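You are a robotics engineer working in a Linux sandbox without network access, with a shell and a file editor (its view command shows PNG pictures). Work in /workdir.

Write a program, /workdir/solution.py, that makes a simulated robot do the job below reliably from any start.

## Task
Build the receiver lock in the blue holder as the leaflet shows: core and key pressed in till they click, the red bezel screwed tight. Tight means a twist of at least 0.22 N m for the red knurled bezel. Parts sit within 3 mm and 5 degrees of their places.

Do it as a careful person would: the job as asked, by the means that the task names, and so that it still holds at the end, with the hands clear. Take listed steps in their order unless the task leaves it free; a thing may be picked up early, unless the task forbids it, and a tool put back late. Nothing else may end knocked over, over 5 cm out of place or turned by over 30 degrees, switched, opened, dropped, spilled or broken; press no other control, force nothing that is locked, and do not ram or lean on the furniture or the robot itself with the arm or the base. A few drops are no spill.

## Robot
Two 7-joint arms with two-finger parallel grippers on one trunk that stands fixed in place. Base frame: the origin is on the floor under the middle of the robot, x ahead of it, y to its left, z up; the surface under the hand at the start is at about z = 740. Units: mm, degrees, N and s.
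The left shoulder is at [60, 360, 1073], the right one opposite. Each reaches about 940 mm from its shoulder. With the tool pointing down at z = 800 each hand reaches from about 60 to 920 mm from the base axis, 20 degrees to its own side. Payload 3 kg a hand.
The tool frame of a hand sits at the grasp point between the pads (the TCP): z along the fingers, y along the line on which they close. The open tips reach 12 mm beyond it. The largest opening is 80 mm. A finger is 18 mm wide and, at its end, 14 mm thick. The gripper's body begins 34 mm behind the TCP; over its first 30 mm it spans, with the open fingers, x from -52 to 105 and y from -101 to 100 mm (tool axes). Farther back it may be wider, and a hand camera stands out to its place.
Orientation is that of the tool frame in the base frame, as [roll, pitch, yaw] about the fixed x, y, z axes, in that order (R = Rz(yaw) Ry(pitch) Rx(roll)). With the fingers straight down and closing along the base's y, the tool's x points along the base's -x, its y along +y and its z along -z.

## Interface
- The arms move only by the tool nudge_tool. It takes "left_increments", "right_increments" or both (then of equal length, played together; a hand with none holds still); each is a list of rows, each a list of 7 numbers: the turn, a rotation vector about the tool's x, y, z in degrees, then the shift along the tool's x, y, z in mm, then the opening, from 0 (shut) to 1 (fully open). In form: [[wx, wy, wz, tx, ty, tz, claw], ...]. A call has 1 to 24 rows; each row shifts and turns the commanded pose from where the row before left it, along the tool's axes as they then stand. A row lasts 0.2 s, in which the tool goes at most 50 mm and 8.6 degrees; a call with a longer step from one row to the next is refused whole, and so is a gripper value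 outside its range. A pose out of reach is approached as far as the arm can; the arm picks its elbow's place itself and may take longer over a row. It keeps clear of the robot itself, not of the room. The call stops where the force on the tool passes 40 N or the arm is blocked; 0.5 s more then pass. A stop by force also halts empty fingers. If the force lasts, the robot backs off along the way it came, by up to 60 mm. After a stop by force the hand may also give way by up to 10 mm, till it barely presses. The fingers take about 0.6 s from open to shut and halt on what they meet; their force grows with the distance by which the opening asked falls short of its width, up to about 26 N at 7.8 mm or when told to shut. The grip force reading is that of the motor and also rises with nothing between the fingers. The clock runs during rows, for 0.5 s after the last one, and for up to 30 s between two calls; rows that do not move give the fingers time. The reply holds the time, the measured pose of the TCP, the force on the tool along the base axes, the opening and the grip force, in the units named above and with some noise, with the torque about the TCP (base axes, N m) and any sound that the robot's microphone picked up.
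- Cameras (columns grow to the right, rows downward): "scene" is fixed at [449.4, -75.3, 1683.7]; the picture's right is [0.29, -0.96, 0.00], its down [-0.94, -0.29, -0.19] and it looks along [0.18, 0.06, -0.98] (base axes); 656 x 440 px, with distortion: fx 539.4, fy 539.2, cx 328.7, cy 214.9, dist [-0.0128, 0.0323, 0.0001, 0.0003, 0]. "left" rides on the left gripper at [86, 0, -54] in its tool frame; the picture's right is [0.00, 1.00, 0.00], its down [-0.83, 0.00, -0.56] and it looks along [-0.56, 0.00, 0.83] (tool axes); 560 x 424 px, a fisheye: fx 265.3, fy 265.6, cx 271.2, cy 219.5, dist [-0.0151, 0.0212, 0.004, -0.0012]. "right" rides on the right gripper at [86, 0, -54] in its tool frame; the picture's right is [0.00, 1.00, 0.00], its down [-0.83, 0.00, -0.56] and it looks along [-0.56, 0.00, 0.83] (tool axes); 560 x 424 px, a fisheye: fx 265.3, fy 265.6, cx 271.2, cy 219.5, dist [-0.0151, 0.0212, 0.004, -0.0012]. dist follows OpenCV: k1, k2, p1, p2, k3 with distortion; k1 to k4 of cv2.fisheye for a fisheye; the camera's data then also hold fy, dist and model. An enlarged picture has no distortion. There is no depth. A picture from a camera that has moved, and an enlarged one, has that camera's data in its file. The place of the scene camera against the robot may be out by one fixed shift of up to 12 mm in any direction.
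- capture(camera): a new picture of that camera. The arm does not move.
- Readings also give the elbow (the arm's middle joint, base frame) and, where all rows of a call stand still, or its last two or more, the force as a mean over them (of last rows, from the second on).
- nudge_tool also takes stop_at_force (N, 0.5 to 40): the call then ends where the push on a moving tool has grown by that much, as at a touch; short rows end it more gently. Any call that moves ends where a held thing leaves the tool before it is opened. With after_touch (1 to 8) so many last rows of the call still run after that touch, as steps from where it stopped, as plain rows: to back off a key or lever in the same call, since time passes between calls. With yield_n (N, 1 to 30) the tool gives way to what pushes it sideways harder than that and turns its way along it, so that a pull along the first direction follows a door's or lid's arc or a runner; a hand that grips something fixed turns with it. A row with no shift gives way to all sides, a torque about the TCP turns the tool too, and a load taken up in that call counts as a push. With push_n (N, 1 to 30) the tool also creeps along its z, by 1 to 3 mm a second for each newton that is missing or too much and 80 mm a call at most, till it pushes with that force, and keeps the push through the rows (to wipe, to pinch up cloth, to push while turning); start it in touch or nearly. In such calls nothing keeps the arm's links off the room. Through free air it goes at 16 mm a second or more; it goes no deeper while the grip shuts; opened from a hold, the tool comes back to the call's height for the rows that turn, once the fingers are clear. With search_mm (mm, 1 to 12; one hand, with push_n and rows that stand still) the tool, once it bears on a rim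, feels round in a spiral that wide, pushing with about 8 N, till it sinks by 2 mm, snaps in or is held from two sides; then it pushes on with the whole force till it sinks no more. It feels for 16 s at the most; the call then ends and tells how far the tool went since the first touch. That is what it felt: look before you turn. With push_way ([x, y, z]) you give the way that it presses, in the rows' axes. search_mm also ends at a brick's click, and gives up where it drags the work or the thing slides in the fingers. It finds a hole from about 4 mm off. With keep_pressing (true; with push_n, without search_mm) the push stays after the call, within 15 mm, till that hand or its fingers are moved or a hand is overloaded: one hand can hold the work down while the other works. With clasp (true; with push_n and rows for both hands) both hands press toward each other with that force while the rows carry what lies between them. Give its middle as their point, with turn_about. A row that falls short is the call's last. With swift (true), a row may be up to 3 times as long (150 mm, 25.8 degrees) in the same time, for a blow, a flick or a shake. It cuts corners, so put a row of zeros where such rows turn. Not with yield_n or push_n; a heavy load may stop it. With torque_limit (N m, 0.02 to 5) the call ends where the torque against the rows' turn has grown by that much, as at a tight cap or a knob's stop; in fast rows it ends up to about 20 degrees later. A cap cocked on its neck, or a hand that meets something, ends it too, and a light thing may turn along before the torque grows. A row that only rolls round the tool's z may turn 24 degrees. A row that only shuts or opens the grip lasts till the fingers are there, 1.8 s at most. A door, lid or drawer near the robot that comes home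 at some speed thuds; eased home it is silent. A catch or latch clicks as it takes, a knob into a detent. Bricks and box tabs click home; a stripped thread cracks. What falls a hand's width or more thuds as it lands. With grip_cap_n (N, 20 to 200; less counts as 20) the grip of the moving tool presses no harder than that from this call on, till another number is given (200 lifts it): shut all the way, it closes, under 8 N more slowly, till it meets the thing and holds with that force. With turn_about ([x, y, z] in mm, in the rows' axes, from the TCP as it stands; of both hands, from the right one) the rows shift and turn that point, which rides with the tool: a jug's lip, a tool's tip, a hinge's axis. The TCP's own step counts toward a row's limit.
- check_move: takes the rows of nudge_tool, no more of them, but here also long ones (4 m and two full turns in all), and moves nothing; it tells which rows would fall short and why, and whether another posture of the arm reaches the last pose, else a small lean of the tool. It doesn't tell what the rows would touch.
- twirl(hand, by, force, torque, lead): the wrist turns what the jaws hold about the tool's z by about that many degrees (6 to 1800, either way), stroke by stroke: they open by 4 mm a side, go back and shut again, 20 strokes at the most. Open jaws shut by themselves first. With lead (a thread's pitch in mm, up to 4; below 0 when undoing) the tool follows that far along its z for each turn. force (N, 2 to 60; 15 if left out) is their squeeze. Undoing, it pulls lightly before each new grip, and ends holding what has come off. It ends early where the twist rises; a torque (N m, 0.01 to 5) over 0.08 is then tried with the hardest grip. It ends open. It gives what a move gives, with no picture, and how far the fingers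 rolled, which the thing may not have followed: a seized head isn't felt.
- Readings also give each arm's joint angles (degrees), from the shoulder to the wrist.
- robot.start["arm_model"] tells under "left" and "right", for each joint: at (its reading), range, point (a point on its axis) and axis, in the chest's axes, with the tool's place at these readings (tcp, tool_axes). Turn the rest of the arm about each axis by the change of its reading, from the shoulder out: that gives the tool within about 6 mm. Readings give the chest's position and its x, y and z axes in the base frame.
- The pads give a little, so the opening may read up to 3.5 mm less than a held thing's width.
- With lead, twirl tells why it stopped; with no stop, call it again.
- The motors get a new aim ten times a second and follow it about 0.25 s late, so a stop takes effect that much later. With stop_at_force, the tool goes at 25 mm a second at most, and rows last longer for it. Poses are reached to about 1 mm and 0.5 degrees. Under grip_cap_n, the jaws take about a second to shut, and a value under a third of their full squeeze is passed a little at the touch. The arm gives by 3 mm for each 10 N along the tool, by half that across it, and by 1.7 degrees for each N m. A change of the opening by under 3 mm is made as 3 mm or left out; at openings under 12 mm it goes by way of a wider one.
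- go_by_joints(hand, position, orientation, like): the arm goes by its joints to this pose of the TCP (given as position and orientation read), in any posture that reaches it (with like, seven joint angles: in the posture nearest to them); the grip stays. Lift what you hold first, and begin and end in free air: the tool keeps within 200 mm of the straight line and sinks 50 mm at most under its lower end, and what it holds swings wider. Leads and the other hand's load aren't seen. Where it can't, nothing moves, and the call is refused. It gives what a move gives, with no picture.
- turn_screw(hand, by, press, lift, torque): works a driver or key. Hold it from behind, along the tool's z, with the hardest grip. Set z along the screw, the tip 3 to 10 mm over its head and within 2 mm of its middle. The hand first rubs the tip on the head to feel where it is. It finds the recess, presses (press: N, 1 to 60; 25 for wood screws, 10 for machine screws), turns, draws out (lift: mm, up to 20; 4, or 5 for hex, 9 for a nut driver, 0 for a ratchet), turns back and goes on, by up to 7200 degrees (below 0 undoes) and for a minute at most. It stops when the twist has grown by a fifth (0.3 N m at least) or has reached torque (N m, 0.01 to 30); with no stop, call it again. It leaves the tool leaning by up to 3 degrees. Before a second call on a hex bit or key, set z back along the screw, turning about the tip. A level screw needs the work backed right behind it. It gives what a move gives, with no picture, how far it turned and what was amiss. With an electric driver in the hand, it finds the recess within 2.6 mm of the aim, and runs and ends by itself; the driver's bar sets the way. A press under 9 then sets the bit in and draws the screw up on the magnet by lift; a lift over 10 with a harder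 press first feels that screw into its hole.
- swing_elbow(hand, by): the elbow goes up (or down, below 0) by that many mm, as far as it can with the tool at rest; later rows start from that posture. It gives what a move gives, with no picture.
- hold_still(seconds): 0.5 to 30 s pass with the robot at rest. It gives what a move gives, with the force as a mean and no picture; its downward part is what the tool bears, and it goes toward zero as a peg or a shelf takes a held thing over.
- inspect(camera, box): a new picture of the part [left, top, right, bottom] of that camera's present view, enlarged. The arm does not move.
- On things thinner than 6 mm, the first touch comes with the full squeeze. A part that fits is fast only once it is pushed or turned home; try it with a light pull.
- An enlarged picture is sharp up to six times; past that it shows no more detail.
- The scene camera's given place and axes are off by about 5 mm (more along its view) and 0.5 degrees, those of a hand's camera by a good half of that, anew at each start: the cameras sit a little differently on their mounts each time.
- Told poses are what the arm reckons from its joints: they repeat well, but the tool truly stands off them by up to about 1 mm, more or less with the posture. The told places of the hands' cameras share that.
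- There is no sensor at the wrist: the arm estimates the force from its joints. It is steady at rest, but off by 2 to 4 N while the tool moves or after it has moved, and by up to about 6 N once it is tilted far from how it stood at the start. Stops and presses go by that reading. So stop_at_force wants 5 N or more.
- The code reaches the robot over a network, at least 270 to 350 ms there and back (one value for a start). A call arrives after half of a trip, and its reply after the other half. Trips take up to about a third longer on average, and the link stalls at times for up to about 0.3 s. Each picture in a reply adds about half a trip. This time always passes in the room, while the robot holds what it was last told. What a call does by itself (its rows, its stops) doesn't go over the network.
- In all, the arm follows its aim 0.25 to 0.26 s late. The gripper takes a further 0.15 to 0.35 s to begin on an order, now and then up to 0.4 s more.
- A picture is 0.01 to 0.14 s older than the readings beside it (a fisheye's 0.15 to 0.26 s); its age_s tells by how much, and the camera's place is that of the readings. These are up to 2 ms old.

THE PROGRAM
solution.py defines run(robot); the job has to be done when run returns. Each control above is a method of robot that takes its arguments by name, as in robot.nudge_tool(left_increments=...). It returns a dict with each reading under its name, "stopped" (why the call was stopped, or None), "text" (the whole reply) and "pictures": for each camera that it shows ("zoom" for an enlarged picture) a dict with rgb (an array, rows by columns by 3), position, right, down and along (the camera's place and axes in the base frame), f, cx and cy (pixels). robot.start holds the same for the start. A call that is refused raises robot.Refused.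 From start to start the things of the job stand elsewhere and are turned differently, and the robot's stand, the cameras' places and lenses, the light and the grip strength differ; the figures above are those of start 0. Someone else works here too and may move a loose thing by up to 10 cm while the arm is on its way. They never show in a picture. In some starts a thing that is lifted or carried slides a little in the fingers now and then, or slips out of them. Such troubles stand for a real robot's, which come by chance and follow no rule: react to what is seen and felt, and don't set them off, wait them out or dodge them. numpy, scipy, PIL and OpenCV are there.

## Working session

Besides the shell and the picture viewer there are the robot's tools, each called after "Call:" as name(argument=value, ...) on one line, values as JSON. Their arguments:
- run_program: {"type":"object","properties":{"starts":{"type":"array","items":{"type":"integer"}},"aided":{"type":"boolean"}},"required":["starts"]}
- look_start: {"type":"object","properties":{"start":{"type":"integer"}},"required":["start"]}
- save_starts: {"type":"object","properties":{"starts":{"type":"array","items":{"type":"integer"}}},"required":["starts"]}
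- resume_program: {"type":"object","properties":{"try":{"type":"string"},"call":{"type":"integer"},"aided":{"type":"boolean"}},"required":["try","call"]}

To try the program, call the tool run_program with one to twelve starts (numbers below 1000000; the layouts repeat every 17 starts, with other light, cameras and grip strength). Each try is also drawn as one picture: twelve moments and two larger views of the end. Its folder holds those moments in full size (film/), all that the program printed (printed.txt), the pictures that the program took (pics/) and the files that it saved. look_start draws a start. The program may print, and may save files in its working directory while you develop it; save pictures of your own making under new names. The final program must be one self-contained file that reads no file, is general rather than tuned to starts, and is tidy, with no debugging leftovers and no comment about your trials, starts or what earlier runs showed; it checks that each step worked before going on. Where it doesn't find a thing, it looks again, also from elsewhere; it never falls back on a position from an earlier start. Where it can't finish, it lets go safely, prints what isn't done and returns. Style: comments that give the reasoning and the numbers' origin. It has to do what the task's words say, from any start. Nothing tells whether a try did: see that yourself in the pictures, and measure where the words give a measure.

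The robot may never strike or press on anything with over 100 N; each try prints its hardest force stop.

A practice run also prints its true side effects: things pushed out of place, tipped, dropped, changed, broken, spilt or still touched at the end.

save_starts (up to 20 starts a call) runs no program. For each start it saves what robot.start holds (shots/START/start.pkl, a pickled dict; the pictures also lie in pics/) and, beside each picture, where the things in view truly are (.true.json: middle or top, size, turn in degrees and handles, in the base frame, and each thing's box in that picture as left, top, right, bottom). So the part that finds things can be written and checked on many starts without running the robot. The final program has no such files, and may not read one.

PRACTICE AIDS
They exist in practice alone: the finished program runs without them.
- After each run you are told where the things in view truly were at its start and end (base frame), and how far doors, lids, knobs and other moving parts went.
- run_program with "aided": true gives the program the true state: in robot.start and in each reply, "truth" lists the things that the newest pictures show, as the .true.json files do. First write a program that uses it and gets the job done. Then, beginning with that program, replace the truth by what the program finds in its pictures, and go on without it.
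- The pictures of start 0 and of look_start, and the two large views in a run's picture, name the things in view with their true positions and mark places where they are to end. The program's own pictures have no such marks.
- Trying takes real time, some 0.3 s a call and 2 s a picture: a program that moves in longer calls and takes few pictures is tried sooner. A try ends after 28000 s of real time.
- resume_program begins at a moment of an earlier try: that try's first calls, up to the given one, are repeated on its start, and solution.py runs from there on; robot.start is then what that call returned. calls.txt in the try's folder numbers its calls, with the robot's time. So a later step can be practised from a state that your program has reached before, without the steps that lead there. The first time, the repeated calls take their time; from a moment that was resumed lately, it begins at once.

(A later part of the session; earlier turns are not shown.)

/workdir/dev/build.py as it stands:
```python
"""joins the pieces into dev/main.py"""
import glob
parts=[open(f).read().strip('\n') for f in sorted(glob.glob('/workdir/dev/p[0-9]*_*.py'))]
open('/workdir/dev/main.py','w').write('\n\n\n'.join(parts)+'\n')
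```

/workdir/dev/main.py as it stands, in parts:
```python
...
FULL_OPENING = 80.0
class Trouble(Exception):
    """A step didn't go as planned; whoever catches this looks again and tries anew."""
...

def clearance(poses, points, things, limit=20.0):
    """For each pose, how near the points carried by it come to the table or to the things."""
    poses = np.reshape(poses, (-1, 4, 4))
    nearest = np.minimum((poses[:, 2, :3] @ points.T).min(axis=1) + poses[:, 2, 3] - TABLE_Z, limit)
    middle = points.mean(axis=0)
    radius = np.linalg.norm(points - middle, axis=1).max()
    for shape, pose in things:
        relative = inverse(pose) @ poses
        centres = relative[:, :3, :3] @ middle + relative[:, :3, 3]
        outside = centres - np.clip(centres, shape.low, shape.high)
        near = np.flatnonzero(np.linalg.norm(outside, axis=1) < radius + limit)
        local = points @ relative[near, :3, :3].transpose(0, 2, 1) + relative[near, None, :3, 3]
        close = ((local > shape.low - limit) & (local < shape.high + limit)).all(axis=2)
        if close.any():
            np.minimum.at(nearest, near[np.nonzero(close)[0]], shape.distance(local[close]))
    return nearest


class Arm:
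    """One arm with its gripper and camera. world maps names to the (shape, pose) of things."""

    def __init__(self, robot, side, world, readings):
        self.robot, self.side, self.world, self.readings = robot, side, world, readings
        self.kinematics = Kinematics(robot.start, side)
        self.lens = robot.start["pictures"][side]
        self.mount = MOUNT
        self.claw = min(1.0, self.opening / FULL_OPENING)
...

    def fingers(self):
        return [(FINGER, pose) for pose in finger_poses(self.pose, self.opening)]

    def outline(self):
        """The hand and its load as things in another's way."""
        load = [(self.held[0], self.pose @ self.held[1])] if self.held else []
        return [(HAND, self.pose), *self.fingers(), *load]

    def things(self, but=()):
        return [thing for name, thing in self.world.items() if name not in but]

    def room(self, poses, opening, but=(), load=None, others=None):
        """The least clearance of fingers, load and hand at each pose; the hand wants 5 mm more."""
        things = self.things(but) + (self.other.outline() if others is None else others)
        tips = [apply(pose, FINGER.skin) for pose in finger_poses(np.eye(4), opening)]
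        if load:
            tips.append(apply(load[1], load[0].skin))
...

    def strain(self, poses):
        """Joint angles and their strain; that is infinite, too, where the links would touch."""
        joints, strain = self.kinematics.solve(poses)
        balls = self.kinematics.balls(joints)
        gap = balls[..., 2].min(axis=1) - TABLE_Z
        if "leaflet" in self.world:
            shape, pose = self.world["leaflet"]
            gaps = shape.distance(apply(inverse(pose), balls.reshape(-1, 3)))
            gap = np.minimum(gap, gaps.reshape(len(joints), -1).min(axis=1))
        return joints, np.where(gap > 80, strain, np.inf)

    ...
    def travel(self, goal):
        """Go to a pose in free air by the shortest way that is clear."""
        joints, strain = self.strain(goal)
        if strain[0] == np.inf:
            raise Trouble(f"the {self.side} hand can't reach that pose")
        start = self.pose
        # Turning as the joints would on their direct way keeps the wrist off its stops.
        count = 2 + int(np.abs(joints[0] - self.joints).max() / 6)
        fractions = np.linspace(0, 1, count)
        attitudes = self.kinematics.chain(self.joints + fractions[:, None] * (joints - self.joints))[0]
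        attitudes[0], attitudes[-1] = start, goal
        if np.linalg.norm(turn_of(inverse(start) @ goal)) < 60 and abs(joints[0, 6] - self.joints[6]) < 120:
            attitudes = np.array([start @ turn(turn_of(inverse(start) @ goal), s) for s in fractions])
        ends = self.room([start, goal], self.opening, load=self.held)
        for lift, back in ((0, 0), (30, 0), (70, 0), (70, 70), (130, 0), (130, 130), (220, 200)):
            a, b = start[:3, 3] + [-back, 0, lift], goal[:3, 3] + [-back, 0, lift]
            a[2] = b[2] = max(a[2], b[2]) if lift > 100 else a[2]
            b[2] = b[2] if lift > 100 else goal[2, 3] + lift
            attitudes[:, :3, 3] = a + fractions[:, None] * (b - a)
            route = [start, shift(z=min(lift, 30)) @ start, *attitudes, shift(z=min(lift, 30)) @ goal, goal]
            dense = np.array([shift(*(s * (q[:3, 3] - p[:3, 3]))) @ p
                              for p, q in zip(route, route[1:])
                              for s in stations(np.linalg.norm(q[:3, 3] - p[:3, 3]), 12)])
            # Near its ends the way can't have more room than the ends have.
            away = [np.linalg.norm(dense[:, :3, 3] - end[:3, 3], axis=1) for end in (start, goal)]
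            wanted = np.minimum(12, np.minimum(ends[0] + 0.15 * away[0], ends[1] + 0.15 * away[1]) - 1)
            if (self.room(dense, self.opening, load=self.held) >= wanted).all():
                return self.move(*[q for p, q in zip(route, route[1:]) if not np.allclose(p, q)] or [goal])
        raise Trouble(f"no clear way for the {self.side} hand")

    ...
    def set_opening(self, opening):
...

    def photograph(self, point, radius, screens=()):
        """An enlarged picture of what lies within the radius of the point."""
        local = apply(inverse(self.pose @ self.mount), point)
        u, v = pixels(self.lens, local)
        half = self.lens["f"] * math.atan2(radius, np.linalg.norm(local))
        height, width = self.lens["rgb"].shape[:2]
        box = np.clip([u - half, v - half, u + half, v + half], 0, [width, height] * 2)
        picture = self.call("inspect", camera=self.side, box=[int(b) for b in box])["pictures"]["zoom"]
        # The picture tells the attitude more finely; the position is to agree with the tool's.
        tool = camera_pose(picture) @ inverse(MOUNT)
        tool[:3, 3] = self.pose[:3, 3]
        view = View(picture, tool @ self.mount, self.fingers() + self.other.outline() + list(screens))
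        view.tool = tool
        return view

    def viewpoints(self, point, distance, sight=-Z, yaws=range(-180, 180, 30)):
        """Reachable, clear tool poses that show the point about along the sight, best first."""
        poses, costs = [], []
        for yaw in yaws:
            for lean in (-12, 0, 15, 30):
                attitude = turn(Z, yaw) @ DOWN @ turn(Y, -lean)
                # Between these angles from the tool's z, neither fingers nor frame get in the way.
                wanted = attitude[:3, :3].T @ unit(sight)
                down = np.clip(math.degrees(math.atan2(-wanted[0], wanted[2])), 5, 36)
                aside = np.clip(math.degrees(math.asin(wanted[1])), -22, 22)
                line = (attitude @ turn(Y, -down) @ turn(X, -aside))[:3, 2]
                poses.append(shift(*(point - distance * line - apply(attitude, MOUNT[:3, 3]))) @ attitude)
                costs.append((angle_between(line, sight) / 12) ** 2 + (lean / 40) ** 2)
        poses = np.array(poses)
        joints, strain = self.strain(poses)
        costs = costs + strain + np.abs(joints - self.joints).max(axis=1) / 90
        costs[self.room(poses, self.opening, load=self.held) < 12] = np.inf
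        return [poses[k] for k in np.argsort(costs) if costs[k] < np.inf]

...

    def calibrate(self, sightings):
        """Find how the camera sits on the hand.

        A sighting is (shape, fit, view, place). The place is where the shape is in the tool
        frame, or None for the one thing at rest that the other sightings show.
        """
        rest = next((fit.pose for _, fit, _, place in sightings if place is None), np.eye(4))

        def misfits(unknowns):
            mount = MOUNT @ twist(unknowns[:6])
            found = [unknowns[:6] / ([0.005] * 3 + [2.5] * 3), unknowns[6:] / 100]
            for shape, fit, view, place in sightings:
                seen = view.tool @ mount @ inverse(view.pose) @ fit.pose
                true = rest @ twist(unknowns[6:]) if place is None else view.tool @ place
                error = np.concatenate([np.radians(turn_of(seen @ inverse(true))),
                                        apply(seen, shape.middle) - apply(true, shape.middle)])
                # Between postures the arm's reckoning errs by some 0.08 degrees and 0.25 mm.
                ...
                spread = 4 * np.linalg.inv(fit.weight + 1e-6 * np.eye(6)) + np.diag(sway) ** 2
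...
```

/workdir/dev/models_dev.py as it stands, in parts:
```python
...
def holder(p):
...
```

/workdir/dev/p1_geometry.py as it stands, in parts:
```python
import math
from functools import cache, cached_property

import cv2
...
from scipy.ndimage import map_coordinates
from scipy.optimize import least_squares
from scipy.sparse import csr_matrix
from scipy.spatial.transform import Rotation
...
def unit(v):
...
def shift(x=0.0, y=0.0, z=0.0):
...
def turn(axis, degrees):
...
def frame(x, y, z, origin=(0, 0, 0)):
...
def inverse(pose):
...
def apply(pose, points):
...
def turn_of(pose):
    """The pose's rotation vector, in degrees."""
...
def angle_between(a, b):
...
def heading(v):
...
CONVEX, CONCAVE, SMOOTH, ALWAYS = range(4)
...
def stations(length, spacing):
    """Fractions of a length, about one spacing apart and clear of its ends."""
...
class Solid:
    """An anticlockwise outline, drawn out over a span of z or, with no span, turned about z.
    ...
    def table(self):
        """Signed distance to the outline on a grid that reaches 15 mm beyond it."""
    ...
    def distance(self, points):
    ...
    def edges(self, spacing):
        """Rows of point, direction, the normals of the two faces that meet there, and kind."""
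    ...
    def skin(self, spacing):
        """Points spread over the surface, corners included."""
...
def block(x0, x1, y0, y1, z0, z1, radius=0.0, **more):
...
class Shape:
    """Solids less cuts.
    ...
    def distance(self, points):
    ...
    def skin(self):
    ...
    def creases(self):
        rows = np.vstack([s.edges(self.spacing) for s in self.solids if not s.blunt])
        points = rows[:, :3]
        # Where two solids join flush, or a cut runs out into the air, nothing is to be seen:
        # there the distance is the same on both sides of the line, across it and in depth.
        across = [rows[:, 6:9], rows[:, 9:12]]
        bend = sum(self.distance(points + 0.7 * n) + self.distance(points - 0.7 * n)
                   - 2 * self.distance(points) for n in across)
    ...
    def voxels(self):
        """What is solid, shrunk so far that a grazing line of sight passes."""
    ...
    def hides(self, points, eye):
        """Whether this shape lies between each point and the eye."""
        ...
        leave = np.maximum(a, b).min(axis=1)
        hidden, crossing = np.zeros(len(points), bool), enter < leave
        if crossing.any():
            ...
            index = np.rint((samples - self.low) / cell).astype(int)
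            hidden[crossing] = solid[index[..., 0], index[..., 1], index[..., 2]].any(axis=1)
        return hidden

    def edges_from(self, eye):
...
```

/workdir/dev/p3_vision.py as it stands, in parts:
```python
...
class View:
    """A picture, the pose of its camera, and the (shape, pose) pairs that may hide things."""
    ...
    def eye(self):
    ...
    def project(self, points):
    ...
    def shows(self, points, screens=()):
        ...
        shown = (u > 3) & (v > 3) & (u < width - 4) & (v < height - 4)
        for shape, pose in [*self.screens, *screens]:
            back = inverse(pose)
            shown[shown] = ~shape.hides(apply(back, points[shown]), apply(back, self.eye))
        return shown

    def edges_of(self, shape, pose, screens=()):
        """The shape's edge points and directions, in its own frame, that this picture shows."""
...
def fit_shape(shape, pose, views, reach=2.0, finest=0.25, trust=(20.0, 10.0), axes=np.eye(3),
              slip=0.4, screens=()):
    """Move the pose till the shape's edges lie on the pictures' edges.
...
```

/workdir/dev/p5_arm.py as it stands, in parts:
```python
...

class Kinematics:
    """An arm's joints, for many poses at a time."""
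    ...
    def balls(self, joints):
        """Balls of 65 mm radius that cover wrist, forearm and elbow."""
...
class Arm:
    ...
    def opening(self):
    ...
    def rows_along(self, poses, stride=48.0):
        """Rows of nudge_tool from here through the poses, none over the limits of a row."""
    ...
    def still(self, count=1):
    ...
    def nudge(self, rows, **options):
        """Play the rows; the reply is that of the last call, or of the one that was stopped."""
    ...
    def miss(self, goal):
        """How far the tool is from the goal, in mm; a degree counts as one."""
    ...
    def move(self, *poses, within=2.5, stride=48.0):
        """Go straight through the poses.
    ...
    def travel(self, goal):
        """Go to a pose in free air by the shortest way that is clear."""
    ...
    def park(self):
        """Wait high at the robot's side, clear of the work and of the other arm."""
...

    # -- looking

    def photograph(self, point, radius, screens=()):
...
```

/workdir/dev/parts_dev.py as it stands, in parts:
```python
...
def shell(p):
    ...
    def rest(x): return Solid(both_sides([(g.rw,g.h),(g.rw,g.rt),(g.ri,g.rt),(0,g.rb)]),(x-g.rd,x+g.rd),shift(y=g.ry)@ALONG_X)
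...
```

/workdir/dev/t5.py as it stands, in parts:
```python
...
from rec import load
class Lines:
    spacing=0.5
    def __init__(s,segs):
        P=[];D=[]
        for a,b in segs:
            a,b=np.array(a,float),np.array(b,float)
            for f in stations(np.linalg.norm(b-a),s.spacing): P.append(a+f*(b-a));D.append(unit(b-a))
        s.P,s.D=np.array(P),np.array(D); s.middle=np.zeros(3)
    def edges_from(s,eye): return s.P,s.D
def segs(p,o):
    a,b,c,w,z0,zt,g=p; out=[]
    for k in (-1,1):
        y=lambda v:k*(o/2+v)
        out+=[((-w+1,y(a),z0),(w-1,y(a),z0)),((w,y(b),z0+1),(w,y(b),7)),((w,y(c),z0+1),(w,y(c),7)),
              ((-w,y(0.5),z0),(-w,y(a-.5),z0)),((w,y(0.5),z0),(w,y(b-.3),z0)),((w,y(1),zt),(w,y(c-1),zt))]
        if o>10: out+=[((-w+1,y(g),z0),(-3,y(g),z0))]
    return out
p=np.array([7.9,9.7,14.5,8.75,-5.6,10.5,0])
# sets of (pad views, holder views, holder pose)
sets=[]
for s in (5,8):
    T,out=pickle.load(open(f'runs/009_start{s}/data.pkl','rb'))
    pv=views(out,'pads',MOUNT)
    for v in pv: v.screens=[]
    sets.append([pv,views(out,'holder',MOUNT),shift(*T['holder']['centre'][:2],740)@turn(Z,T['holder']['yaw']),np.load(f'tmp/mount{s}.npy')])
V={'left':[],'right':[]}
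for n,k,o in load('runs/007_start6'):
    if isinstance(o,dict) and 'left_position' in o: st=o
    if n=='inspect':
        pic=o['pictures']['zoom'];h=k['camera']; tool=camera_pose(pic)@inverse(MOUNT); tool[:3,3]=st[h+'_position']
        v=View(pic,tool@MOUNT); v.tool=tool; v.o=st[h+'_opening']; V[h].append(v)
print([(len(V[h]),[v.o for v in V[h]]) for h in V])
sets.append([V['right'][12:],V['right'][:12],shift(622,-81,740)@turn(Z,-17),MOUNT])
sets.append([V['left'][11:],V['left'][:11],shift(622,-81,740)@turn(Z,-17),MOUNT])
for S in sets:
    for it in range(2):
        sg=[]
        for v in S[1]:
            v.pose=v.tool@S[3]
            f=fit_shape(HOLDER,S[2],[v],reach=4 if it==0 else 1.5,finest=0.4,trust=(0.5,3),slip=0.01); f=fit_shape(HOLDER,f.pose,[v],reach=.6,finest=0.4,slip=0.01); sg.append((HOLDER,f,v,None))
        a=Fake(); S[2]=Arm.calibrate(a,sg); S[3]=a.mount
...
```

```bash
cd /workdir && cat > dev/p2_models.py <<'EOF'
# ----------------------------------------------------------------------------
# The things, in mm, as measured in enlarged pictures taken from several sides.
# A part's z is its axis, pointing up as it is built in; its x lies along the holder.
# ----------------------------------------------------------------------------

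TABLE_Z = 740.0
TABLE = (Shape([block(0, 1500, -1000, 1000, -200, 0)]), shift(z=TABLE_Z))
ALONG_X = frame(Y, Z, X)  # for outlines in y and z
ALONG_Y = frame(X, Z, -Y)  # for outlines in x and z


def both_sides(half):
    """An outline from its right half, which runs upward."""
    return half + [(-x, y) for x, y in reversed(half) if x]


def v_rest(x, y, half):
    return Solid(both_sides(half), (x - 3.05, x + 3.05), shift(y=y) @ ALONG_X)


POCKET_X = -57.5
HOLDER = Shape([
    block(-102.5, 102.5, -45, 45, 0, 15, blunt=True), block(-81.55, -33.45, -21.05, 21.05, 15, 19.8),
    Solid([(POCKET_X + x, y) for x, y in [
        (24.05, 10.25), (24.05, 21.05), (-24.05, 21.05), (-24.05, -21.05), (24.05, -21.05),
        (24.05, -10.25), (18.7, -10.25), (18.7, -15.7), (-18.7, -15.7), (-18.7, 15.7),
        (18.7, 15.7), (18.7, 10.25)]], (19.8, 30)),
    *[v_rest(x, 0, [(15.1, 15), (15.1, 31.8), (12.1, 31.8), (0, 19.5)]) for x in (1.55, 45.55)],
    block(48.65, 98.7, -7.1, 7.1, 15, 18.5)], spacing=1.5)

BOARD = Shape([
    block(-120, 120, -110, 110, 0, 9),
    block(59, 91, -77, -53, 9, 23), block(74, 102, -4, 24, 9, 21), block(-34, -6, -4, 24, 9, 16),
    *[v_rest(x, 78, [(16, 9), (16, 24), (10, 24), (0, 13.7)]) for x in (-22, 30)]], spacing=2.5)

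LEAFLET = Shape([Solid([(-96.5, 0), (96.5, 0), (38, 265)], (-210, 210), ALONG_X)], spacing=6)

SHELL = Shape([
    block(-18, 18, -15, 15, 0, 24, radius=4),
    Solid([(10.1, 24), (14.96, 24), (14.96, 49), (13.96, 50), (12.9, 50), (12.9, 59.3), (12.2, 60),
           (10.9, 60), (10.1, 59.2)]),
    Solid([(0, -18), (6, -18), (6, 18), (0, 18)], pose=shift(z=11) @ ALONG_X, cut=True),
    Solid([(0, 20), (10.1, 20), (10.1, 25), (0, 25)], cut=True, blunt=True),
    block(-2.46, 2.46, 9.8, 12.9, 55.8, 60.1, cut=True),
    block(-2.46, 2.46, -12.9, -9.8, 55.8, 60.1, cut=True)], period=180)

PIN = Shape([Solid([
    (0, 0), (3.6, 0), (5, 2), (5, 7.5), (3.2, 7.5), (3.2, 16.6), (5, 16.6), (5, 30.4), (7.2, 30.4),
    (8, 31.2), (8, 119.9), (11.9, 119.9), (11.9, 128.3), (10.2, 130), (0, 130)])], 1.0, period=0)

PLUNGER = Shape([Solid([
    (0, 0), (2.2, 0), (3.2, 1), (3.2, 5.3), (8.88, 5.3), (9.87, 6.3), (9.87, 18.7), (9.27, 19.3),
    (0, 19.3)])], period=0)

BARREL = Shape([
    Solid([(6.53, 0), (8.88, 0), (9.9, 1), (9.9, 26), (7.35, 26), (6.53, 25.2)]),
    block(-1.85, 1.85, 9.6, 12.35, 22, 26), block(-1.85, 1.85, -12.35, -9.6, 22, 26),
    block(6.2, 9.9, -2, 2, 22.5, 26.1, cut=True), block(-9.9, -6.2, -2, 2, 22.5, 26.1, cut=True)],
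    period=180)

CORE = Shape([
    Solid([(0, 0), (4.85, 0), (6.2, 1.36), (6.2, 4), (5.7, 4), (5.7, 5.1), (6.2, 5.1), (6.2, 22),
           (9.5, 22), (9.5, 23.75), (7.62, 23.75), (7.62, 26), (7.42, 26), (7.42, 31.3), (6.85, 32),
           (0, 32)]),
    block(6, 9.35, -1.4, 1.4, 19, 22), block(-9.35, -6, -1.4, 1.4, 19, 22),
    block(-4.05, 4.05, -1.35, 1.35, 8, 32.05, cut=True)], period=180)

BOOT = Shape([Solid([
    (15.2, 1), (16.2, 0), (17.3, 0), (17.9, 0.6), (17.9, 25.4), (17.3, 26), (16.2, 26),
    (15.2, 25)])], period=0)

BEZEL = Shape([Solid([
    (13.3, 0), (17.5, 0), (18.03, 0.5), (18.03, 13.6), (16.63, 15), (8.55, 15), (8.55, 12.5),
    (13.3, 12.5)])], period=0)

KEY = Shape([
    Solid(both_sides([(6.8, 28.2), (11.8, 33.2), (11.8, 48.8), (7.5, 53)]), (-2.87, 2.87), ALONG_Y),
    Solid(both_sides([(1, 0), (3.07, 3), (3.07, 24.2), (6.55, 24.2), (6.55, 28.2)]), (-1, 1),
          ALONG_Y)], period=180)

# The gripper, in the tool frame; one finger, with its pad's face at y = 0.
TIP_Z = 12.2
FINGER = Shape([
    Solid(both_sides([(8.6, -6.3), (8.6, 7.5), (7.2, 10.8), (4, TIP_Z)]), (-14.3, 0), ALONG_Y),
    Solid([(8.2, -6.3), (17.5, -22), (11, -23), (11, -34), (26, -34), (26, -22), (16, -6.3)],
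          (-9.5, 9.5), ALONG_X)], spacing=1.2)
HAND = Shape([
    block(-19, 19, -101, 101, -108, -34), block(-52, -28, -17, 17, -80, -44),
    block(78, 111, -16, 16, -84, -46), block(19, 95, -8, 8, -98, -66),
    block(-30, 30, -90, 90, -160, -108), Solid([(0, -300), (46, -300), (46, -108), (0, -108)])],
    spacing=5)
MOUNT = shift(86, 0, -54) @ turn(Y, -34.22) @ turn(Z, 90)  # the hand's camera, as it is told
DOWN = frame(-X, Y, -Z)  # fingers down, camera toward the robot


def finger_poses(tool, opening):
    return [tool @ side @ shift(y=opening / 2) for side in (np.eye(4), turn(Z, 180))]


def hand_outline(tool, opening):
    return [(HAND, tool)] + [(FINGER, pose) for pose in finger_poses(tool, opening)]


def pad_lines(opening):
    """The borders of the black pads and of the white fingertips, as the hand's camera sees them."""
    ends = np.array([
        [(-7.6, 8.16, -6.3), (7.6, 8.16, -6.3)], [(8.6, 9.39, -5.3), (8.6, 9.39, 7)],
        [(8.6, 14.29, -5.3), (8.6, 14.29, 7)], [(-8.6, 0.5, -6.3), (-8.6, 7.6, -6.3)],
        [(8.6, 0.5, -6.3), (8.6, 9, -6.3)], [(8.6, 1, 8.95), (8.6, 13.3, 8.95)]])
    ends[..., 1] += opening / 2
    return Lines([*ends, *(ends * [1, -1, 1])], spacing=0.5)


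class Part:
    """How a part is handled.

    zones: where pads may press, as (from z, to z, width, roll); at roll 0 they close along y,
        and None stands for any roll.
    hold: the grip for building it in, as (height on the axis, the tool's z there, leans).
    seat: its place when built in, in the frame of the shell.
    mouth: how far above that place it may first touch the rest.
    drop: how far above that place it is guided well enough to be let go.
    stances: the leans of its axis at which it rests on the table.
    """

    def __init__(self, name, shape, zones, hold, seat, mouth, drop, stances):
        self.name, self.shape, self.zones, self.hold = name, shape, zones, hold
        self.seat, self.mouth, self.drop, self.stances = seat, mouth, drop, stances


LEANS = (0, -10, 10, -20, 20, -30, 30)
PIN_STROKE = 33  # the pin is laid on the rests with its tip 2.6 mm short of the shell
SHELL_SEAT = shift(POCKET_X, 0, 19.8)  # in the frame of the holder
PARTS = [  # in the order of the leaflet
    Part("shell", SHELL, [(25, 49, 30, None), (1, 23, 30, 0), (1, 23, 36, 90), (51, 59, 25.8, None)],
         (42, 3, LEANS), shift(), 10.2, 0, (0, 90, 180)),
    Part("pin", PIN, [(45, 110, 16, None)], (70, 3, (90, -90, 75, -75, 105, -105)),
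         shift(18 - 30.4, 0, 11) @ ALONG_X, 8, 0, (87.5,)),
    Part("plunger", PLUNGER, [(6.3, 18.7, 19.7, None)], (15.5, 9, (0,)),
         shift(z=14.7), 45.3, 35.5, (0, 90, 180)),
    Part("barrel", BARREL, [(1, 26, 19.8, None)], (22.2, 9, (0,)),
         shift(z=34), 26, 12, (0, 90, 180)),
    Part("core", CORE, [(24, 31.4, 15, None), (1.4, 21, 12.4, None)], (27.8, 9, (0,)),
         shift(z=38), 22, 3, (0, 81, 180)),
    Part("boot", BOOT, [(1, 25, 35.8, None)], (15, 9, (0,)), shift(z=24), 46, 28, (0, 90, 180)),
    Part("bezel", BEZEL, [(0.5, 13.6, 36, None)], (6.5, 9, (0,)),
         shift(z=49.5), 20.5, 11, (0, 180)),
    Part("key", KEY, [(29, 52, 5.8, 0), (33, 49, 23.6, 90)], (44, 3, LEANS),
         shift(z=45.8), 24.2, 0, (90,))]
EOF
python3 - <<'EOF'
s=open('/workdir/dev/p1_geometry.py').read()
s=s.replace('''        rows = np.vstack([s.edges(self.spacing) for s in self.solids if not s.blunt])
        points = rows[:, :3]
''','''        rows = np.vstack([s.edges(self.spacing) for s in self.solids if not s.blunt])
        for solid in self.solids:
            if solid.cut:
                rows = rows[(rows[:, 12] == ALWAYS) | (solid.distance(rows[:, :3]) > -0.07)]
        points = rows[:, :3]
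''')
s+='''

class Lines:
    """Straight edges that always show; they stand in for a shape in a fit."""

    def __init__(self, ends, spacing):
        self.spacing = spacing
        self.rows = np.array([[*(a + s * (b - a)), *unit(b - a)] for a, b in np.array(ends, float)
                              for s in stations(np.linalg.norm(b - a), spacing)])
        self.middle = self.rows[:, :3].mean(axis=0)

    def edges_from(self, _eye):
        return self.rows[:, :3], self.rows[:, 3:]


class Group:
    """(shape, pose) pairs that move as one; they stand in for a shape in a fit."""

    def __init__(self, members):
        self.members, self.spacing = members, members[0][0].spacing
        self.middle = np.mean([apply(pose, shape.middle) for shape, pose in members], axis=0)

    def edges_from(self, eye):
        found = []
        for shape, pose in self.members:
            points, directions = shape.edges_from(apply(inverse(pose), eye))
            points, directions = apply(pose, points), directions @ pose[:3, :3].T
            shown = ~hidden([m for m in self.members if m[0] is not shape], points, eye)
            found.append(np.hstack([points, directions])[shown])
        found = np.vstack(found)
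        return found[:, :3], found[:, 3:]


def hidden(things, points, eye):
    """Whether any of the (shape, pose) pairs lies between each point and the eye."""
    covered = np.zeros(len(points), bool)
    for shape, pose in things:
        back = inverse(pose)
        covered[~covered] = shape.hides(apply(back, points[~covered]), apply(back, eye))
    return covered


def clearance(poses, points, things, limit=20.0):
    """For each pose, how near the points carried by it come to the (shape, pose) pairs."""
    poses = np.reshape(poses, (-1, 4, 4))
    nearest = np.full(len(poses), limit)
    middle = points.mean(axis=0)
    radius = np.linalg.norm(points - middle, axis=1).max()
    for shape, pose in things:
        relative = inverse(pose) @ poses
        centres = relative[:, :3, :3] @ middle + relative[:, :3, 3]
        outside = centres - np.clip(centres, shape.low, shape.high)
        near = np.flatnonzero(np.linalg.norm(outside, axis=1) < radius + limit)
        local = points @ relative[near, :3, :3].transpose(0, 2, 1) + relative[near, None, :3, 3]
        close = ((local > shape.low - limit) & (local < shape.high + limit)).all(axis=2)
        if close.any():
            np.minimum.at(nearest, near[np.nonzero(close)[0]], shape.distance(local[close]))
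    return nearest
'''
s=s.replace("        hidden, crossing = np.zeros","        covered, crossing = np.zeros").replace("            hidden[crossing] = solid","            covered[crossing] = solid").replace("        return hidden\n","        return covered\n")
open('/workdir/dev/p1_geometry.py','w').write(s)
s=open('/workdir/dev/p3_vision.py').read()
s=s.replace('''        for shape, pose in [*self.screens, *screens]:
            back = inverse(pose)
            shown[shown] = ~shape.hides(apply(back, points[shown]), apply(back, self.eye))
        return shown
''','''        shown[shown] = ~hidden([*self.screens, *screens], points[shown], self.eye)
        return shown
''')
open('/workdir/dev/p3_vision.py','w').write(s)
s=open('/workdir/dev/p5_arm.py').read()
a=s.index('def clearance('); b=s.index('class Arm:'); s=s[:a]+s[b:]
a=s.index('    def calibrate(')
s=s[:a]+'''    def calibrate(self):
        """Find where the camera truly sits (up to 4 mm off) by the look of the open fingers.

        That makes pictures right at the fingertips. The camera may be askew by 0.3 degrees as
        well, which is 0.2 mm at 40 mm from them, where the last look at anything is taken.
        """
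        self.set_opening(FULL_OPENING)
        view = self.photograph(self.pose[:3, 3], 58)
        view.screens = []
        fit = max((fit_shape(pad_lines(self.opening), view.tool @ shift(*offset), [view], reach=2.5,
                             finest=0.3, trust=(0.01, 5), slip=0.01)
                   for offset in product((-2.5, 0, 2.5), repeat=3)), key=lambda fit: fit.share)
        if fit.share < 0.4:
            raise Trouble(f"the {self.side} camera doesn't show its fingers clearly")
        self.mount = inverse(fit.pose) @ view.tool @ self.mount
        return fit
'''
a=s.index('    def fingers(self):'); b=s.index('    def strain(self')
s=s[:a]+'''    def outline(self):
        """The hand and its load as things in another's way."""
        load = [(self.held[0], self.pose @ self.held[1])] if self.held else []
        return hand_outline(self.pose, self.opening) + load

    def things(self, *but):
        """All that this hand must keep clear of."""
        return [thing for name, thing in self.world.items() if name not in but] + self.other.outline()

    def room(self, poses):
        return room(poses, self.opening, self.things(), self.held)

'''+s[b:]
s=s.replace('''class Arm:''','''def room(poses, opening, things, load=None, limit=20.0):
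    """The least clearance of fingers, load and hand at each pose; the hand wants 4 mm more."""
    tips = [apply(pose, FINGER.skin) for pose in finger_poses(np.eye(4), opening)]
    if load:
        tips.append(apply(load[1], load[0].skin[::4]))
    return np.minimum(clearance(poses, np.vstack(tips), things, limit),
                      clearance(poses, HAND.skin, things, limit + 4) - 4)


class Arm:''')
s=s.replace("self.room([start, goal], self.opening, load=self.held)","self.room([start, goal])").replace("self.room(dense, self.opening, load=self.held)","self.room(dense)").replace("self.room(poses, self.opening, load=self.held)","self.room(poses)")
s=s.replace('''    def photograph(self, point, radius, screens=()):''','''    def photograph(self, point, radius):''')
s=s.replace('''        view = View(picture, tool @ self.mount, self.fingers() + self.other.outline() + list(screens))
''','''        hands = hand_outline(tool, self.opening) + hand_outline(self.other.pose, self.other.opening)
        view = View(picture, tool @ self.mount, hands)
''')
open('/workdir/dev/p5_arm.py','w').write(s)
s=open('/workdir/dev/p1_geometry.py').read()
s=s.replace("from functools import cache, cached_property","from functools import cache, cached_property\nfrom itertools import product").replace("from scipy.optimize import least_squares\n","")
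open('/workdir/dev/p1_geometry.py','w').write(s)
EOF
python3 dev/build.py; cd dev; python3 -c "
from main import *
import time
for n in 'FINGER HAND SHELL PIN PLUNGER BARREL CORE BOOT BEZEL KEY'.split():
    t=time.time(); s=globals()[n]; print(n,len(s.skin),len(s.creases),s.voxels[1].shape,round(time.time()-t,2))
"; cd ..; python3 - <<'EOF'
import sys; sys.path.insert(0,'dev')
from rec import load
L=load('runs/008_start6')
for n,k,o in L:
    if n=='nudge_tool' and isinstance(o,dict): print([k for k in o]); break
EOF
```

```text
FINGER 624 470 (41, 56, 98) 0.04
HAND 1370 773 (83, 102, 134) 0.07
SHELL 3629 1932 (114, 95, 189) 0.25
PIN 1348 515 (61, 61, 326) 0.08
PLUNGER 554 366 (63, 63, 62) 0.03
BARREL 984 569 (63, 79, 83) 0.04
CORE 913 1024 (61, 61, 101) 0.05
BOOT 1980 1046 (113, 113, 83) 0.06
BEZEL 1471 894 (114, 114, 48) 0.05
KEY 736 488 (75, 19, 167) 0.04
['stopped', 'text', 'time_s', 'left_position', 'left_orientation', 'left_wrist_force', 'left_ft_torque', 'left_opening', 'left_grip_force', 'left_joint angles', 'left_elbow', 'right_position', 'right_orientation', 'right_wrist_force', 'right_ft_torque', 'right_opening', 'right_grip_force', 'right_joint angles', 'right_elbow', "right joints allow a turn about the tool's z of", 'chest position', 'chest axes', 'truth', 'pictures']
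```

```bash
cd /workdir && cat > dev/p6_grips.py <<'EOF'
# ----------------------------------------------------------------------------
# Choosing grips
# ----------------------------------------------------------------------------


class Grip:
    """The tool's pose in a part's frame, the width between the pads, and what speaks against it."""

    def __init__(self, pose, width, cost=0.0, opening=None):
        self.pose, self.width, self.cost, self.opening = pose, width, cost, opening


def grip_pose(height, depth, roll, lean):
    """The point at that height on the part's axis lies at that z of the tool."""
    return shift(z=height) @ turn(Z, roll) @ turn(Y, lean) @ DOWN @ shift(z=-depth)


def rolls_of(zone, pose):
    """The ways the pads may close on a zone; on a round one, the first of them is level."""
    if zone[3] is None:
        return heading(pose[2, :3]) + np.arange(0, 360, 15)
    return zone[3], zone[3] + 180


def contact(zone, tool):
    """The length of the zone that lies between the pads."""
    axis = np.outer(np.arange(zone[0], zone[1], 0.5), Z)
    return 0.5 * (FINGER.solids[0].distance(apply(inverse(tool), axis) + 5 * Y) < -0.4).sum()


def fitting(part, grips):
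    """Those grips in which nothing but the pads' faces meets the part."""
    kept = []
    for width in {grip.width for grip in grips}:
        alike = [grip for grip in grips if grip.width == width]
        gaps = clearance([inverse(grip.pose) for grip in alike], part.shape.skin[::2],
                         hand_outline(np.eye(4), width + 0.8), limit=1.0)
        kept += [grip for grip, gap in zip(alike, gaps) if gap > 0.1]
    return kept


def building_grips(part, pose):
    """The grips with which a part can be built in."""
    zone, (height, depth, leans) = part.zones[0], part.hold
    return fitting(part, [
        Grip(grip_pose(height, depth, roll, lean), zone[2], ((abs(lean) - leans[0]) / 20) ** 2)
        for roll in rolls_of(zone, pose) for lean in leans])


def lifting_grips(part, pose):
    """The grips from above with which a part can be lifted as it lies."""
    up, grips = pose[2, :3], []
    for zone in part.zones:
        heights = np.arange(zone[0] - 4, zone[1] + 5, max(2.5, (zone[1] - zone[0]) / 7))
        for roll in rolls_of(zone, pose):
            steepest = math.degrees(math.atan2(up @ turn(Z, roll)[:3, 0], up[2]))
            for lean in steepest + np.array([0, -12, 12, -24, 24, -36, 36]):
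                attitude = grip_pose(0, 0, roll, lean)
                slant = angle_between(-attitude[:3, 2], up)
                if slant > 40:
                    continue
                for height, depth in product(heights, (3, 6, 9)):
                    tool = shift(z=height) @ attitude @ shift(z=-depth)
                    length = contact(zone, tool)
                    # A long line of contact near the part's middle keeps it from swinging.
                    cost = (max(0, 12 - length) / 5) ** 2 + (slant / 30) ** 2 + depth / 20 \
                        + abs(height - part.shape.middle[2]) / 30 + 2 * abs(up @ tool[:3, 1])
                    if length >= 4:
                        grips.append(Grip(tool, zone[2], cost))
    return grips


def reachable(arm, pose, grips):
    """The grips that this arm can take and lift from, with its strain added to their cost."""
    if not grips:
        return []
    # Grips of one attitude lie within a few cm of each other, so one of them stands for all.
    kinds = [grip.pose[:3, :3].round(3).tobytes() for grip in grips]
    tools = dict(zip(kinds, (pose @ grip.pose for grip in grips)))
    poses = np.array(list(tools.values()))
    strain = arm.strain(np.vstack([poses, poses @ shift(z=-60)]))[1].reshape(2, -1).max(axis=0)
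    strain = dict(zip(tools, strain))
    return [Grip(grip.pose, grip.width, grip.cost + strain[kind])
            for grip, kind in zip(grips, kinds) if strain[kind] < np.inf]


def with_room(part, pose, grips, things, least=0.7):
    """Yields the grips that the open fingers can get to, about best first, with their opening."""
    grips = sorted(grips, key=lambda grip: grip.cost)
    for first in range(0, len(grips), 50):
        found = []
        for grip in fitting(part, grips[first:first + 50]):
            tool = pose @ grip.pose
            if room(tool, grip.width, things, limit=3)[0] < least:
                continue
            way = [tool @ shift(z=-back) for back in (0, 12, 30)]
            gap, margin = max((min(room(way, grip.width + 2 * margin, things, limit=3).min(),
                                   room(way, grip.width + 2 * margin, [(part.shape, pose)],
                                        limit=3).min() + 0.5), margin) for margin in (2.5, 5))
            if gap >= least:
                found.append(Grip(grip.pose, grip.width, grip.cost + 0.3 * (3 - gap) ** 2,
                                  grip.width + 2 * margin))
        yield from sorted(found, key=lambda grip: grip.cost)


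def beside(grips, giver, width):
    """The grips that a second hand can take while the giver's tool (part's frame) holds on."""
    if not grips:
        return []
    things = hand_outline(giver, width) + hand_outline(giver, width + 8)[1:]
    way = np.array([[grip.pose @ shift(z=-back) for back in (0, 15, 40)] for grip in grips])
    gaps = np.minimum(*(room(way, grips[0].width + more, things, limit=5) for more in (0, 8)))
    return [Grip(grip.pose, grip.width, grip.cost + 0.15 * (5 - gap) ** 2, grip.width + 8)
            for grip, gap in zip(grips, gaps.reshape(-1, 3).min(axis=1)) if gap > 1.2]


def meeting(giver, taker, grips, things):
    """Where the giver's tool is to be, and by which grip the taker is to take its load; or None.

    Each hand comes from its own side. Low places are preferred: from there a part falls less.
    """
    side = 1 if giver.side == "left" else -1
    attitudes = np.array([turn(Z, side * bearing) @ turn(Y, -slant) @ turn(Z, roll) @ DOWN
                          for bearing in (-30, -60, -90) for slant in (20, 45, 70, 90)
                          for roll in range(0, 360, 20)])
    grips = sorted(grips, key=lambda grip: grip.cost)[:12]
    steps = np.array([giver.held[1] @ grip.pose for grip in grips])
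    for height in (110, 150, 200):
        gives = shift(540, 0, TABLE_Z + height) @ attitudes
        give_joints, give_strain = giver.strain(gives)
        give_strain[room(gives, giver.opening, things, giver.held) < 15] = np.inf
        takes = gives[:, None] @ steps
        fair = (give_strain < 1)[:, None] & (side * takes[..., 1, 2] > 0.2) & (takes[..., 2, 2] < 0.1)
        give, grip = np.nonzero(fair)
        if not len(give):
            continue
        takes = takes[give, grip]
        take_joints, take_strain = taker.strain(takes)
        apart = np.linalg.norm(giver.kinematics.balls(give_joints[give])[:, :, None]
                               - taker.kinematics.balls(take_joints)[:, None], axis=3)
        costs = give_strain[give] + take_strain + [grips[k].cost for k in grip] \
            + np.abs(give_joints[give] - giver.joints).max(axis=1) / 150 \
            + takes[:, 2, 2] ** 2 / 4 + np.where(apart.min(axis=(1, 2)) > 200, 0, np.inf)
        for k in np.argsort(costs)[:30]:
            way = [takes[k], takes[k] @ shift(z=-70)]
            if costs[k] < np.inf and room(way, 50, things).min() > 15 \
                    and taker.strain(way)[1].max() < 1.5:
                return gives[give[k]], grips[grip[k]]
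    return None
EOF
cat > dev/p7_job.py <<'EOF'
# ----------------------------------------------------------------------------
# The job
# ----------------------------------------------------------------------------


def middle_of(thing):
    return apply(thing[1], thing[0].middle)


class Job:
    def __init__(self, robot):
        self.world, readings = {"table": TABLE}, dict(robot.start)
        self.arms = [Arm(robot, side, self.world, readings) for side in ("right", "left")]
        self.arms[0].other, self.arms[1].other = self.arms[1], self.arms[0]
        self.built = {}  # name: pose in the frame of the shell
        self.examined = set()  # loose parts whose poses were seen from close by

    def things(self, *but):
        return [thing for name, thing in self.world.items() if name not in but]

    # -- the lock as far as it is built

    def seat(self, part):
        """Where the part is to be let down."""
        holder = self.world["holder"][1]
        if part.name == "shell":
            return holder @ SHELL_SEAT
        if part.name == "pin":
            return holder @ SHELL_SEAT @ shift(x=PIN_STROKE) @ part.seat
        shell = self.world["shell"][1]
        # Lugs and blade go by the notches as they stand, which have 3 degrees of play.
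        guide = self.built.get({"core": "barrel", "key": "core"}.get(part.name), np.eye(4))
        return shell @ part.seat @ turn(Z, heading(guide[:3, 0]))

    def put_lock(self, shell):
        for name, pose in self.built.items():
            self.world[name] = (self.world[name][0], shell @ pose)

    def see_holder(self, views, screens=()):
        old = self.world["holder"][1]
        fit = fit_shape(HOLDER, old, views, reach=3, finest=0.4, trust=((0.2, 0.2, 3), 3),
                        screens=[*screens, *self.things("table", "holder", "leaflet", "board")])
        log("holder", fit.share, fit.pose[:3, 3] - old[:3, 3], turn_of(fit.pose @ inverse(old)))
        if fit.share < 0.35:
            raise Moved("holder")
        self.world["holder"] = (HOLDER, slipped(fit))
        if self.built:
            self.put_lock(slipped(fit) @ inverse(old) @ self.world["shell"][1])

    def see_lock(self, views, screens=()):
        old = self.world["shell"][1]
        lock = Group([(self.world[name][0], pose) for name, pose in self.built.items()
                      if name not in ("pin", "plunger")])
        around = [self.world[name] for name in ("holder", "pin") if name in self.world]
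        fit = fit_shape(lock, old, views, reach=2.5, trust=((0.4, 0.4, 2), 2),
                        screens=[*screens, *around])
        log("lock", fit.share, fit.pose[:3, 3] - old[:3, 3], turn_of(fit.pose @ inverse(old)))
        if fit.share < 0.35:
            raise Moved("holder")
        self.put_lock(slipped(fit))

    # -- taking

    def see_held(self, arm, part, view=None):
        """Measure how the part sits in the fingers, which close on it along the tool's y."""
        shape, old = arm.held
        view = view or arm.photograph(apply(arm.pose @ old, shape.middle), shape.radius + 6)
        fit = fit_shape(shape, view.tool @ old, [view], reach=2.5, slip=0.05,
                        trust=((1.5, 6, 6), (1.5, 0.3, 2)), axes=view.tool[:3, :3])
        step = inverse(view.tool) @ fit.pose @ inverse(old)
        log("held", fit.share, apply(inverse(view.tool) @ fit.pose, shape.middle) - apply(old, shape.middle), turn_of(step), arm.opening)
        shot(view, [(shape, fit.pose)], "held")
        if fit.share < 0.3:
            raise Trouble(f"the {part.name} doesn't show in the fingers")
        arm.held = (shape, inverse(view.tool) @ fit.pose)

    def close_in(self, arm, part, grip):
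        """Come along the fingers' axis to the grip, looking twice on the way, and close."""
        shape, pose = self.world[part.name]
        arm.set_opening(max(grip.opening, min(grip.opening + 20, 45)))
        views = []
        for back, go in ((70, arm.travel), (30, arm.move)):
            go(pose @ grip.pose @ shift(z=-back))
            views.append(arm.photograph(apply(pose, shape.middle), shape.radius + 8))
            fit = fit_shape(shape, pose, views, reach=3, trust=(3, 3), slip=0.2,
                            screens=self.things("table", part.name))
            log("aim", fit.share, apply(fit.pose, shape.middle) - apply(pose, shape.middle), turn_of(fit.pose @ inverse(pose)))
            shot(views[-1], [(shape, fit.pose)], "aim")
            if fit.share < 0.33:
                raise Moved(part.name)
            pose = slipped(fit)
            self.world[part.name] = (shape, pose)
            if back == 70:
                arm.set_opening(grip.opening)
        goal = pose @ grip.pose
        arm.move(goal @ shift(z=-22), within=0.6)
        arm.feel(goal, 10)
        if arm.miss(goal) > 0.6:
            arm.feel(goal, 10)
        if arm.miss(goal) > 2:
            arm.withdraw(40)
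            raise Trouble(f"the fingers met something on the way to the {part.name}")
        log("at grip", (inverse(goal) @ arm.pose)[:3, 3], arm.force)
        arm.set_opening(grip.width - 4 if part.name == "boot" else 0)
        log("closed", arm.opening, arm.readings[arm.side + "_grip_force"], arm.force)
        if not grip.width - 5 < arm.opening < grip.width + 1.5:
            arm.set_opening(grip.opening)
            arm.withdraw(40)
            raise Trouble(f"the fingers didn't close on the {part.name}")
        held = inverse(arm.pose) @ pose
        held[1, 3] -= apply(held, grip.pose[2, 3] * Z)[1]  # closing has brought it to the middle
        arm.held = (shape, held)
        del self.world[part.name]
        self.examined.discard(part.name)

    def seatings(self, arm, part, grips):
        """For each grip: the cost of building the part in by it, and the best turn of the seat."""
        rolls = np.array([turn(Z, roll) for roll in range(0, 360, part.shape.period or 20)])
        tools = self.seat(part) @ rolls @ np.array([grip.pose for grip in grips])[:, None]
        tools = tools.reshape(-1, 4, 4)
        steep = np.flatnonzero(tools[:, 2, 2] < -0.75)
        costs = np.full(len(tools), np.inf)
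        if len(steep):
            low, high = (shift(z=z) @ tools[steep] for z in (part.drop, part.mouth + 45))
            joints, strain = arm.strain(np.vstack([low, high]))
            gap = room(low, grips[0].width + 6, self.things(part.name), limit=1)
            costs[steep] = strain.reshape(2, -1).max(axis=0) + np.where(gap > 0.2, 0, np.inf) \
                + 8 * (1 + low[:, 2, 2]) + np.abs(joints[:len(low), 6] - arm.joints[6]) / 400
        costs = costs.reshape(len(grips), -1)
        return costs.min(axis=1), rolls[costs.argmin(axis=1)]

    def seatable(self, arm, part, pose):
        """The grips by which this arm could build the part in."""
        grips = building_grips(part, pose)
        return [Grip(grip.pose, grip.width, grip.cost + cost)
                for grip, cost in zip(grips, self.seatings(arm, part, grips)[0]) if cost < np.inf]

    def choose(self, part):
        """An arm and a grip: to build the part in, else to hand it over, else to lay it nearer."""
        pose, things = self.world[part.name][1], self.things(part.name)

        def best(options):
            options = [(grip.cost, k, arm, grip) for k, (arm, grip) in enumerate(options) if grip]
            return min(options)[2:] if options else None

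        def first(arm, grips, wanted=lambda grip: True):
            return arm, next(filter(wanted, with_room(part, pose, grips, things)), None)

        final = {arm: self.seatable(arm, part, pose) for arm in self.arms}
        choice = best(first(arm, reachable(arm, pose, [
            grip for grip in final[arm] if (pose @ grip.pose)[2, 2] < -0.7])) for arm in self.arms)
        if choice and choice[1].cost < 6:
            return choice
        grips = lifting_grips(part, pose)
        grips = {arm: reachable(arm, pose, grips) for arm in self.arms}
        if abs(part.hold[2][0]) > 45 or pose[2, 2] < 0.8:
            choice = best(first(arm, grips[arm], lambda grip, arm=arm: beside(
                final[arm.other], grip.pose, grip.width)) for arm in self.arms
                if final[arm.other]) or choice
        choice = choice or best(first(arm, grips[arm]) for arm in self.arms)
        if not choice:
            raise Trouble(f"there is no way to take the {part.name}")
        return choice

    def pick_up(self, part):
        arm, grip = self.choose(part)
        log("pick", part.name, arm.side, grip.cost, grip.opening, grip.pose[:3, 3], grip.pose[:3, 2])
        arm.other.park()
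        pose = self.world[part.name][1]
        self.close_in(arm, part, grip)
        # The key has to be drawn along the slot of its stand.
        up = pose[:3, 2] if pose[2, 2] > 0.99 else Z
        arm.move(shift(*(35 * up)) @ arm.pose, stride=15)
        self.see_held(arm, part)

    def hand_over(self, giver, part):
        """Pass the part to the other hand; False if there is no way to."""
        taker, held = giver.other, giver.held[1]
        grips = beside(self.seatable(taker, part, giver.pose @ held), inverse(held), giver.opening + 1)
        plan = grips and meeting(giver, taker, grips, self.things())
        if not plan:
            return False
        log("meet", plan[0][:3, 3], plan[0][:3, 2], plan[1].cost, (plan[0] @ held @ plan[1].pose)[:3, 2])
        giver.travel(plan[0])
        self.see_held(giver, part)
        self.world[part.name] = (part.shape, giver.pose @ giver.held[1])
        try:
            self.close_in(taker, part, plan[1])
        finally:
            self.world.pop(part.name, None)
        giver.let_go()
        giver.park()
        self.see_held(taker, part)
        return True

    def set_down(self, arm, part):
        """Put the part on the table where both hands reach it, upright if it nearly is."""
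        shape, held = arm.held
        pose = arm.pose @ held
        lean = angle_between(pose[:3, 2], Z)
        stance = min(part.stances, key=lambda s: abs(s - lean))
        pose = turn(unit(np.cross(Z, pose[:3, 2])), stance - lean) @ pose
        pose[:3, 3] = -pose[:3, :3] @ shape.middle
        pose[2, 3] += TABLE_Z - apply(pose, shape.skin)[:, 2].min()
        things = self.things("table")
        spots = np.array([shift(x, y) for x in range(440, 620, 30) for y in range(-120, 121, 30)])
        free = clearance(spots, apply(pose, shape.skin[::8]), things, limit=45)
        spot = spots[np.argmax(free - np.hypot(spots[:, 0, 3] - 540, spots[:, 1, 3]) / 20)]
        tools = np.array([spot @ turn(Z, yaw) @ pose @ inverse(held) for yaw in range(0, 360, 20)])
        joints, strain = arm.strain(tools)
        strain += np.abs(joints - arm.joints).max(axis=1) / 150
        strain[room(tools, arm.opening + 8, things) < 5] = np.inf
        tool = tools[strain.argmin()]
        arm.other.park()
        arm.travel(shift(z=15) @ tool)
        arm.move(shift(z=3) @ tool)
        arm.feel(shift(z=-0.7) @ tool, 6, stride=0.7)
        self.world[part.name] = (shape, arm.pose @ held)
        arm.let_go()

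    # -- building in

    def line_up(self, arm, part, roll):
        """Bring the part over its seat, measuring both in the same pictures."""
        views = []
        for above, go in ((45, arm.travel), (7, arm.move)):
            go(shift(z=part.mouth + above) @ self.seat(part) @ roll @ inverse(arm.held[1]))
            load = (part.shape, arm.pose @ arm.held[1])
            mouth = shift(z=part.mouth) @ self.seat(part)
            low = middle_of((part.shape, mouth)) - part.shape.radius * Z * (part.name != "pin")
            view = arm.photograph((middle_of(load) + low) / 2, 1.2 * part.shape.radius + 12 + above / 2)
            self.see_held(arm, part, view)
            view.screens.append((part.shape, view.tool @ arm.held[1]))
            views.append(view)
            if part.name in ("shell", "pin"):
                self.see_holder(views)
            else:
                self.see_lock(views)
            shot(view, [self.world[n] for n in ("holder", *self.built)] , "target")
        return self.seat(part) @ roll @ inverse(arm.held[1])

    def place(self, arm, part, roll):
        arm.other.park()
        tool = self.line_up(arm, part, roll)
        arm.move(shift(z=part.mouth + 2) @ tool, within=0.35)
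        log("lined up", (arm.pose @ inverse(tool))[:3, :3] @ tool[:3, 3] + (arm.pose @ inverse(tool))[:3, 3] - tool[:3, 3], turn_of(arm.pose @ inverse(tool)), arm.force)
        # The part goes down to its seat, or till the fingers are about to touch the lock.
        heights = np.arange(0, part.mouth, 0.5)
        gaps = room([shift(z=z) @ tool for z in heights], arm.opening + 1, self.things(), limit=1)
        stop = heights[gaps < 0.7].max(initial=-0.5) + 0.5
        stop = max(stop, {"boot": 12, "bezel": 6}.get(part.name, 0))
        reply = arm.feel(shift(z=stop) @ tool, 8)
        log("lowered", stop, arm.pose[:3, 3] - tool[:3, 3], arm.force, reply["stopped"])
        self.after(arm, part, tool)


def slipped(fit):
    """The fitted pose as the arm would reckon it in the posture of the last view."""
    return shift(*fit.slips[-1]) @ fit.pose
EOF
python3 - <<'EOF'
s=open('/workdir/dev/p5_arm.py').read()
s=s.replace('''class Kinematics:''','''class Moved(Trouble):
    """The thing of this name isn't where it was."""


class Kinematics:''')
s=s.replace('''    # -- looking
''','''    def feel(self, goal, force, stride=2.0):
        """Go slowly to the goal, but stop at a touch.

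        A stop comes 0.25 s late; at a stride of 2 mm a row, that adds 2.5 mm and 8 N.
        """
        return self.nudge(self.rows_along([goal], stride) + self.still(), stop_at_force=force)

    def withdraw(self, distance):
        self.move(self.pose @ shift(z=-distance), stride=25)

    def let_go(self):
        self.held = None
        self.set_opening(self.opening + 9)
        self.withdraw(45)

    # -- looking
''')
open('/workdir/dev/p5_arm.py','w').write(s)
EOF
cat > dev/p9_dev.py <<'EOF'
import time as _time
_T0=_time.time(); _N=[0]
def log(*a):
    print(f"[{_time.time()-_T0:4.0f}]",*[round(float(x),2) if isinstance(x,float) else x for x in a])
def shot(view,items,tag):
    im=(255*(view.rgb[...,::-1]/255.)**0.7).astype(np.uint8)
    for sh,pose in items:
        P,T=view.edges_of(sh,pose,[i for i in items if i[0] is not sh])
        for u in view.project(apply(pose,P)): cv2.circle(im,(int(u[0]*16),int(u[1]*16)),10,(0,255,0),-1,cv2.LINE_AA,4)
    _N[0]+=1; cv2.imwrite(f"s{_N[0]:03d}_{tag}.jpg",im); print(f"    s{_N[0]:03d}_{tag}")
EOF
python3 dev/build.py
```

```text
(no output)
```

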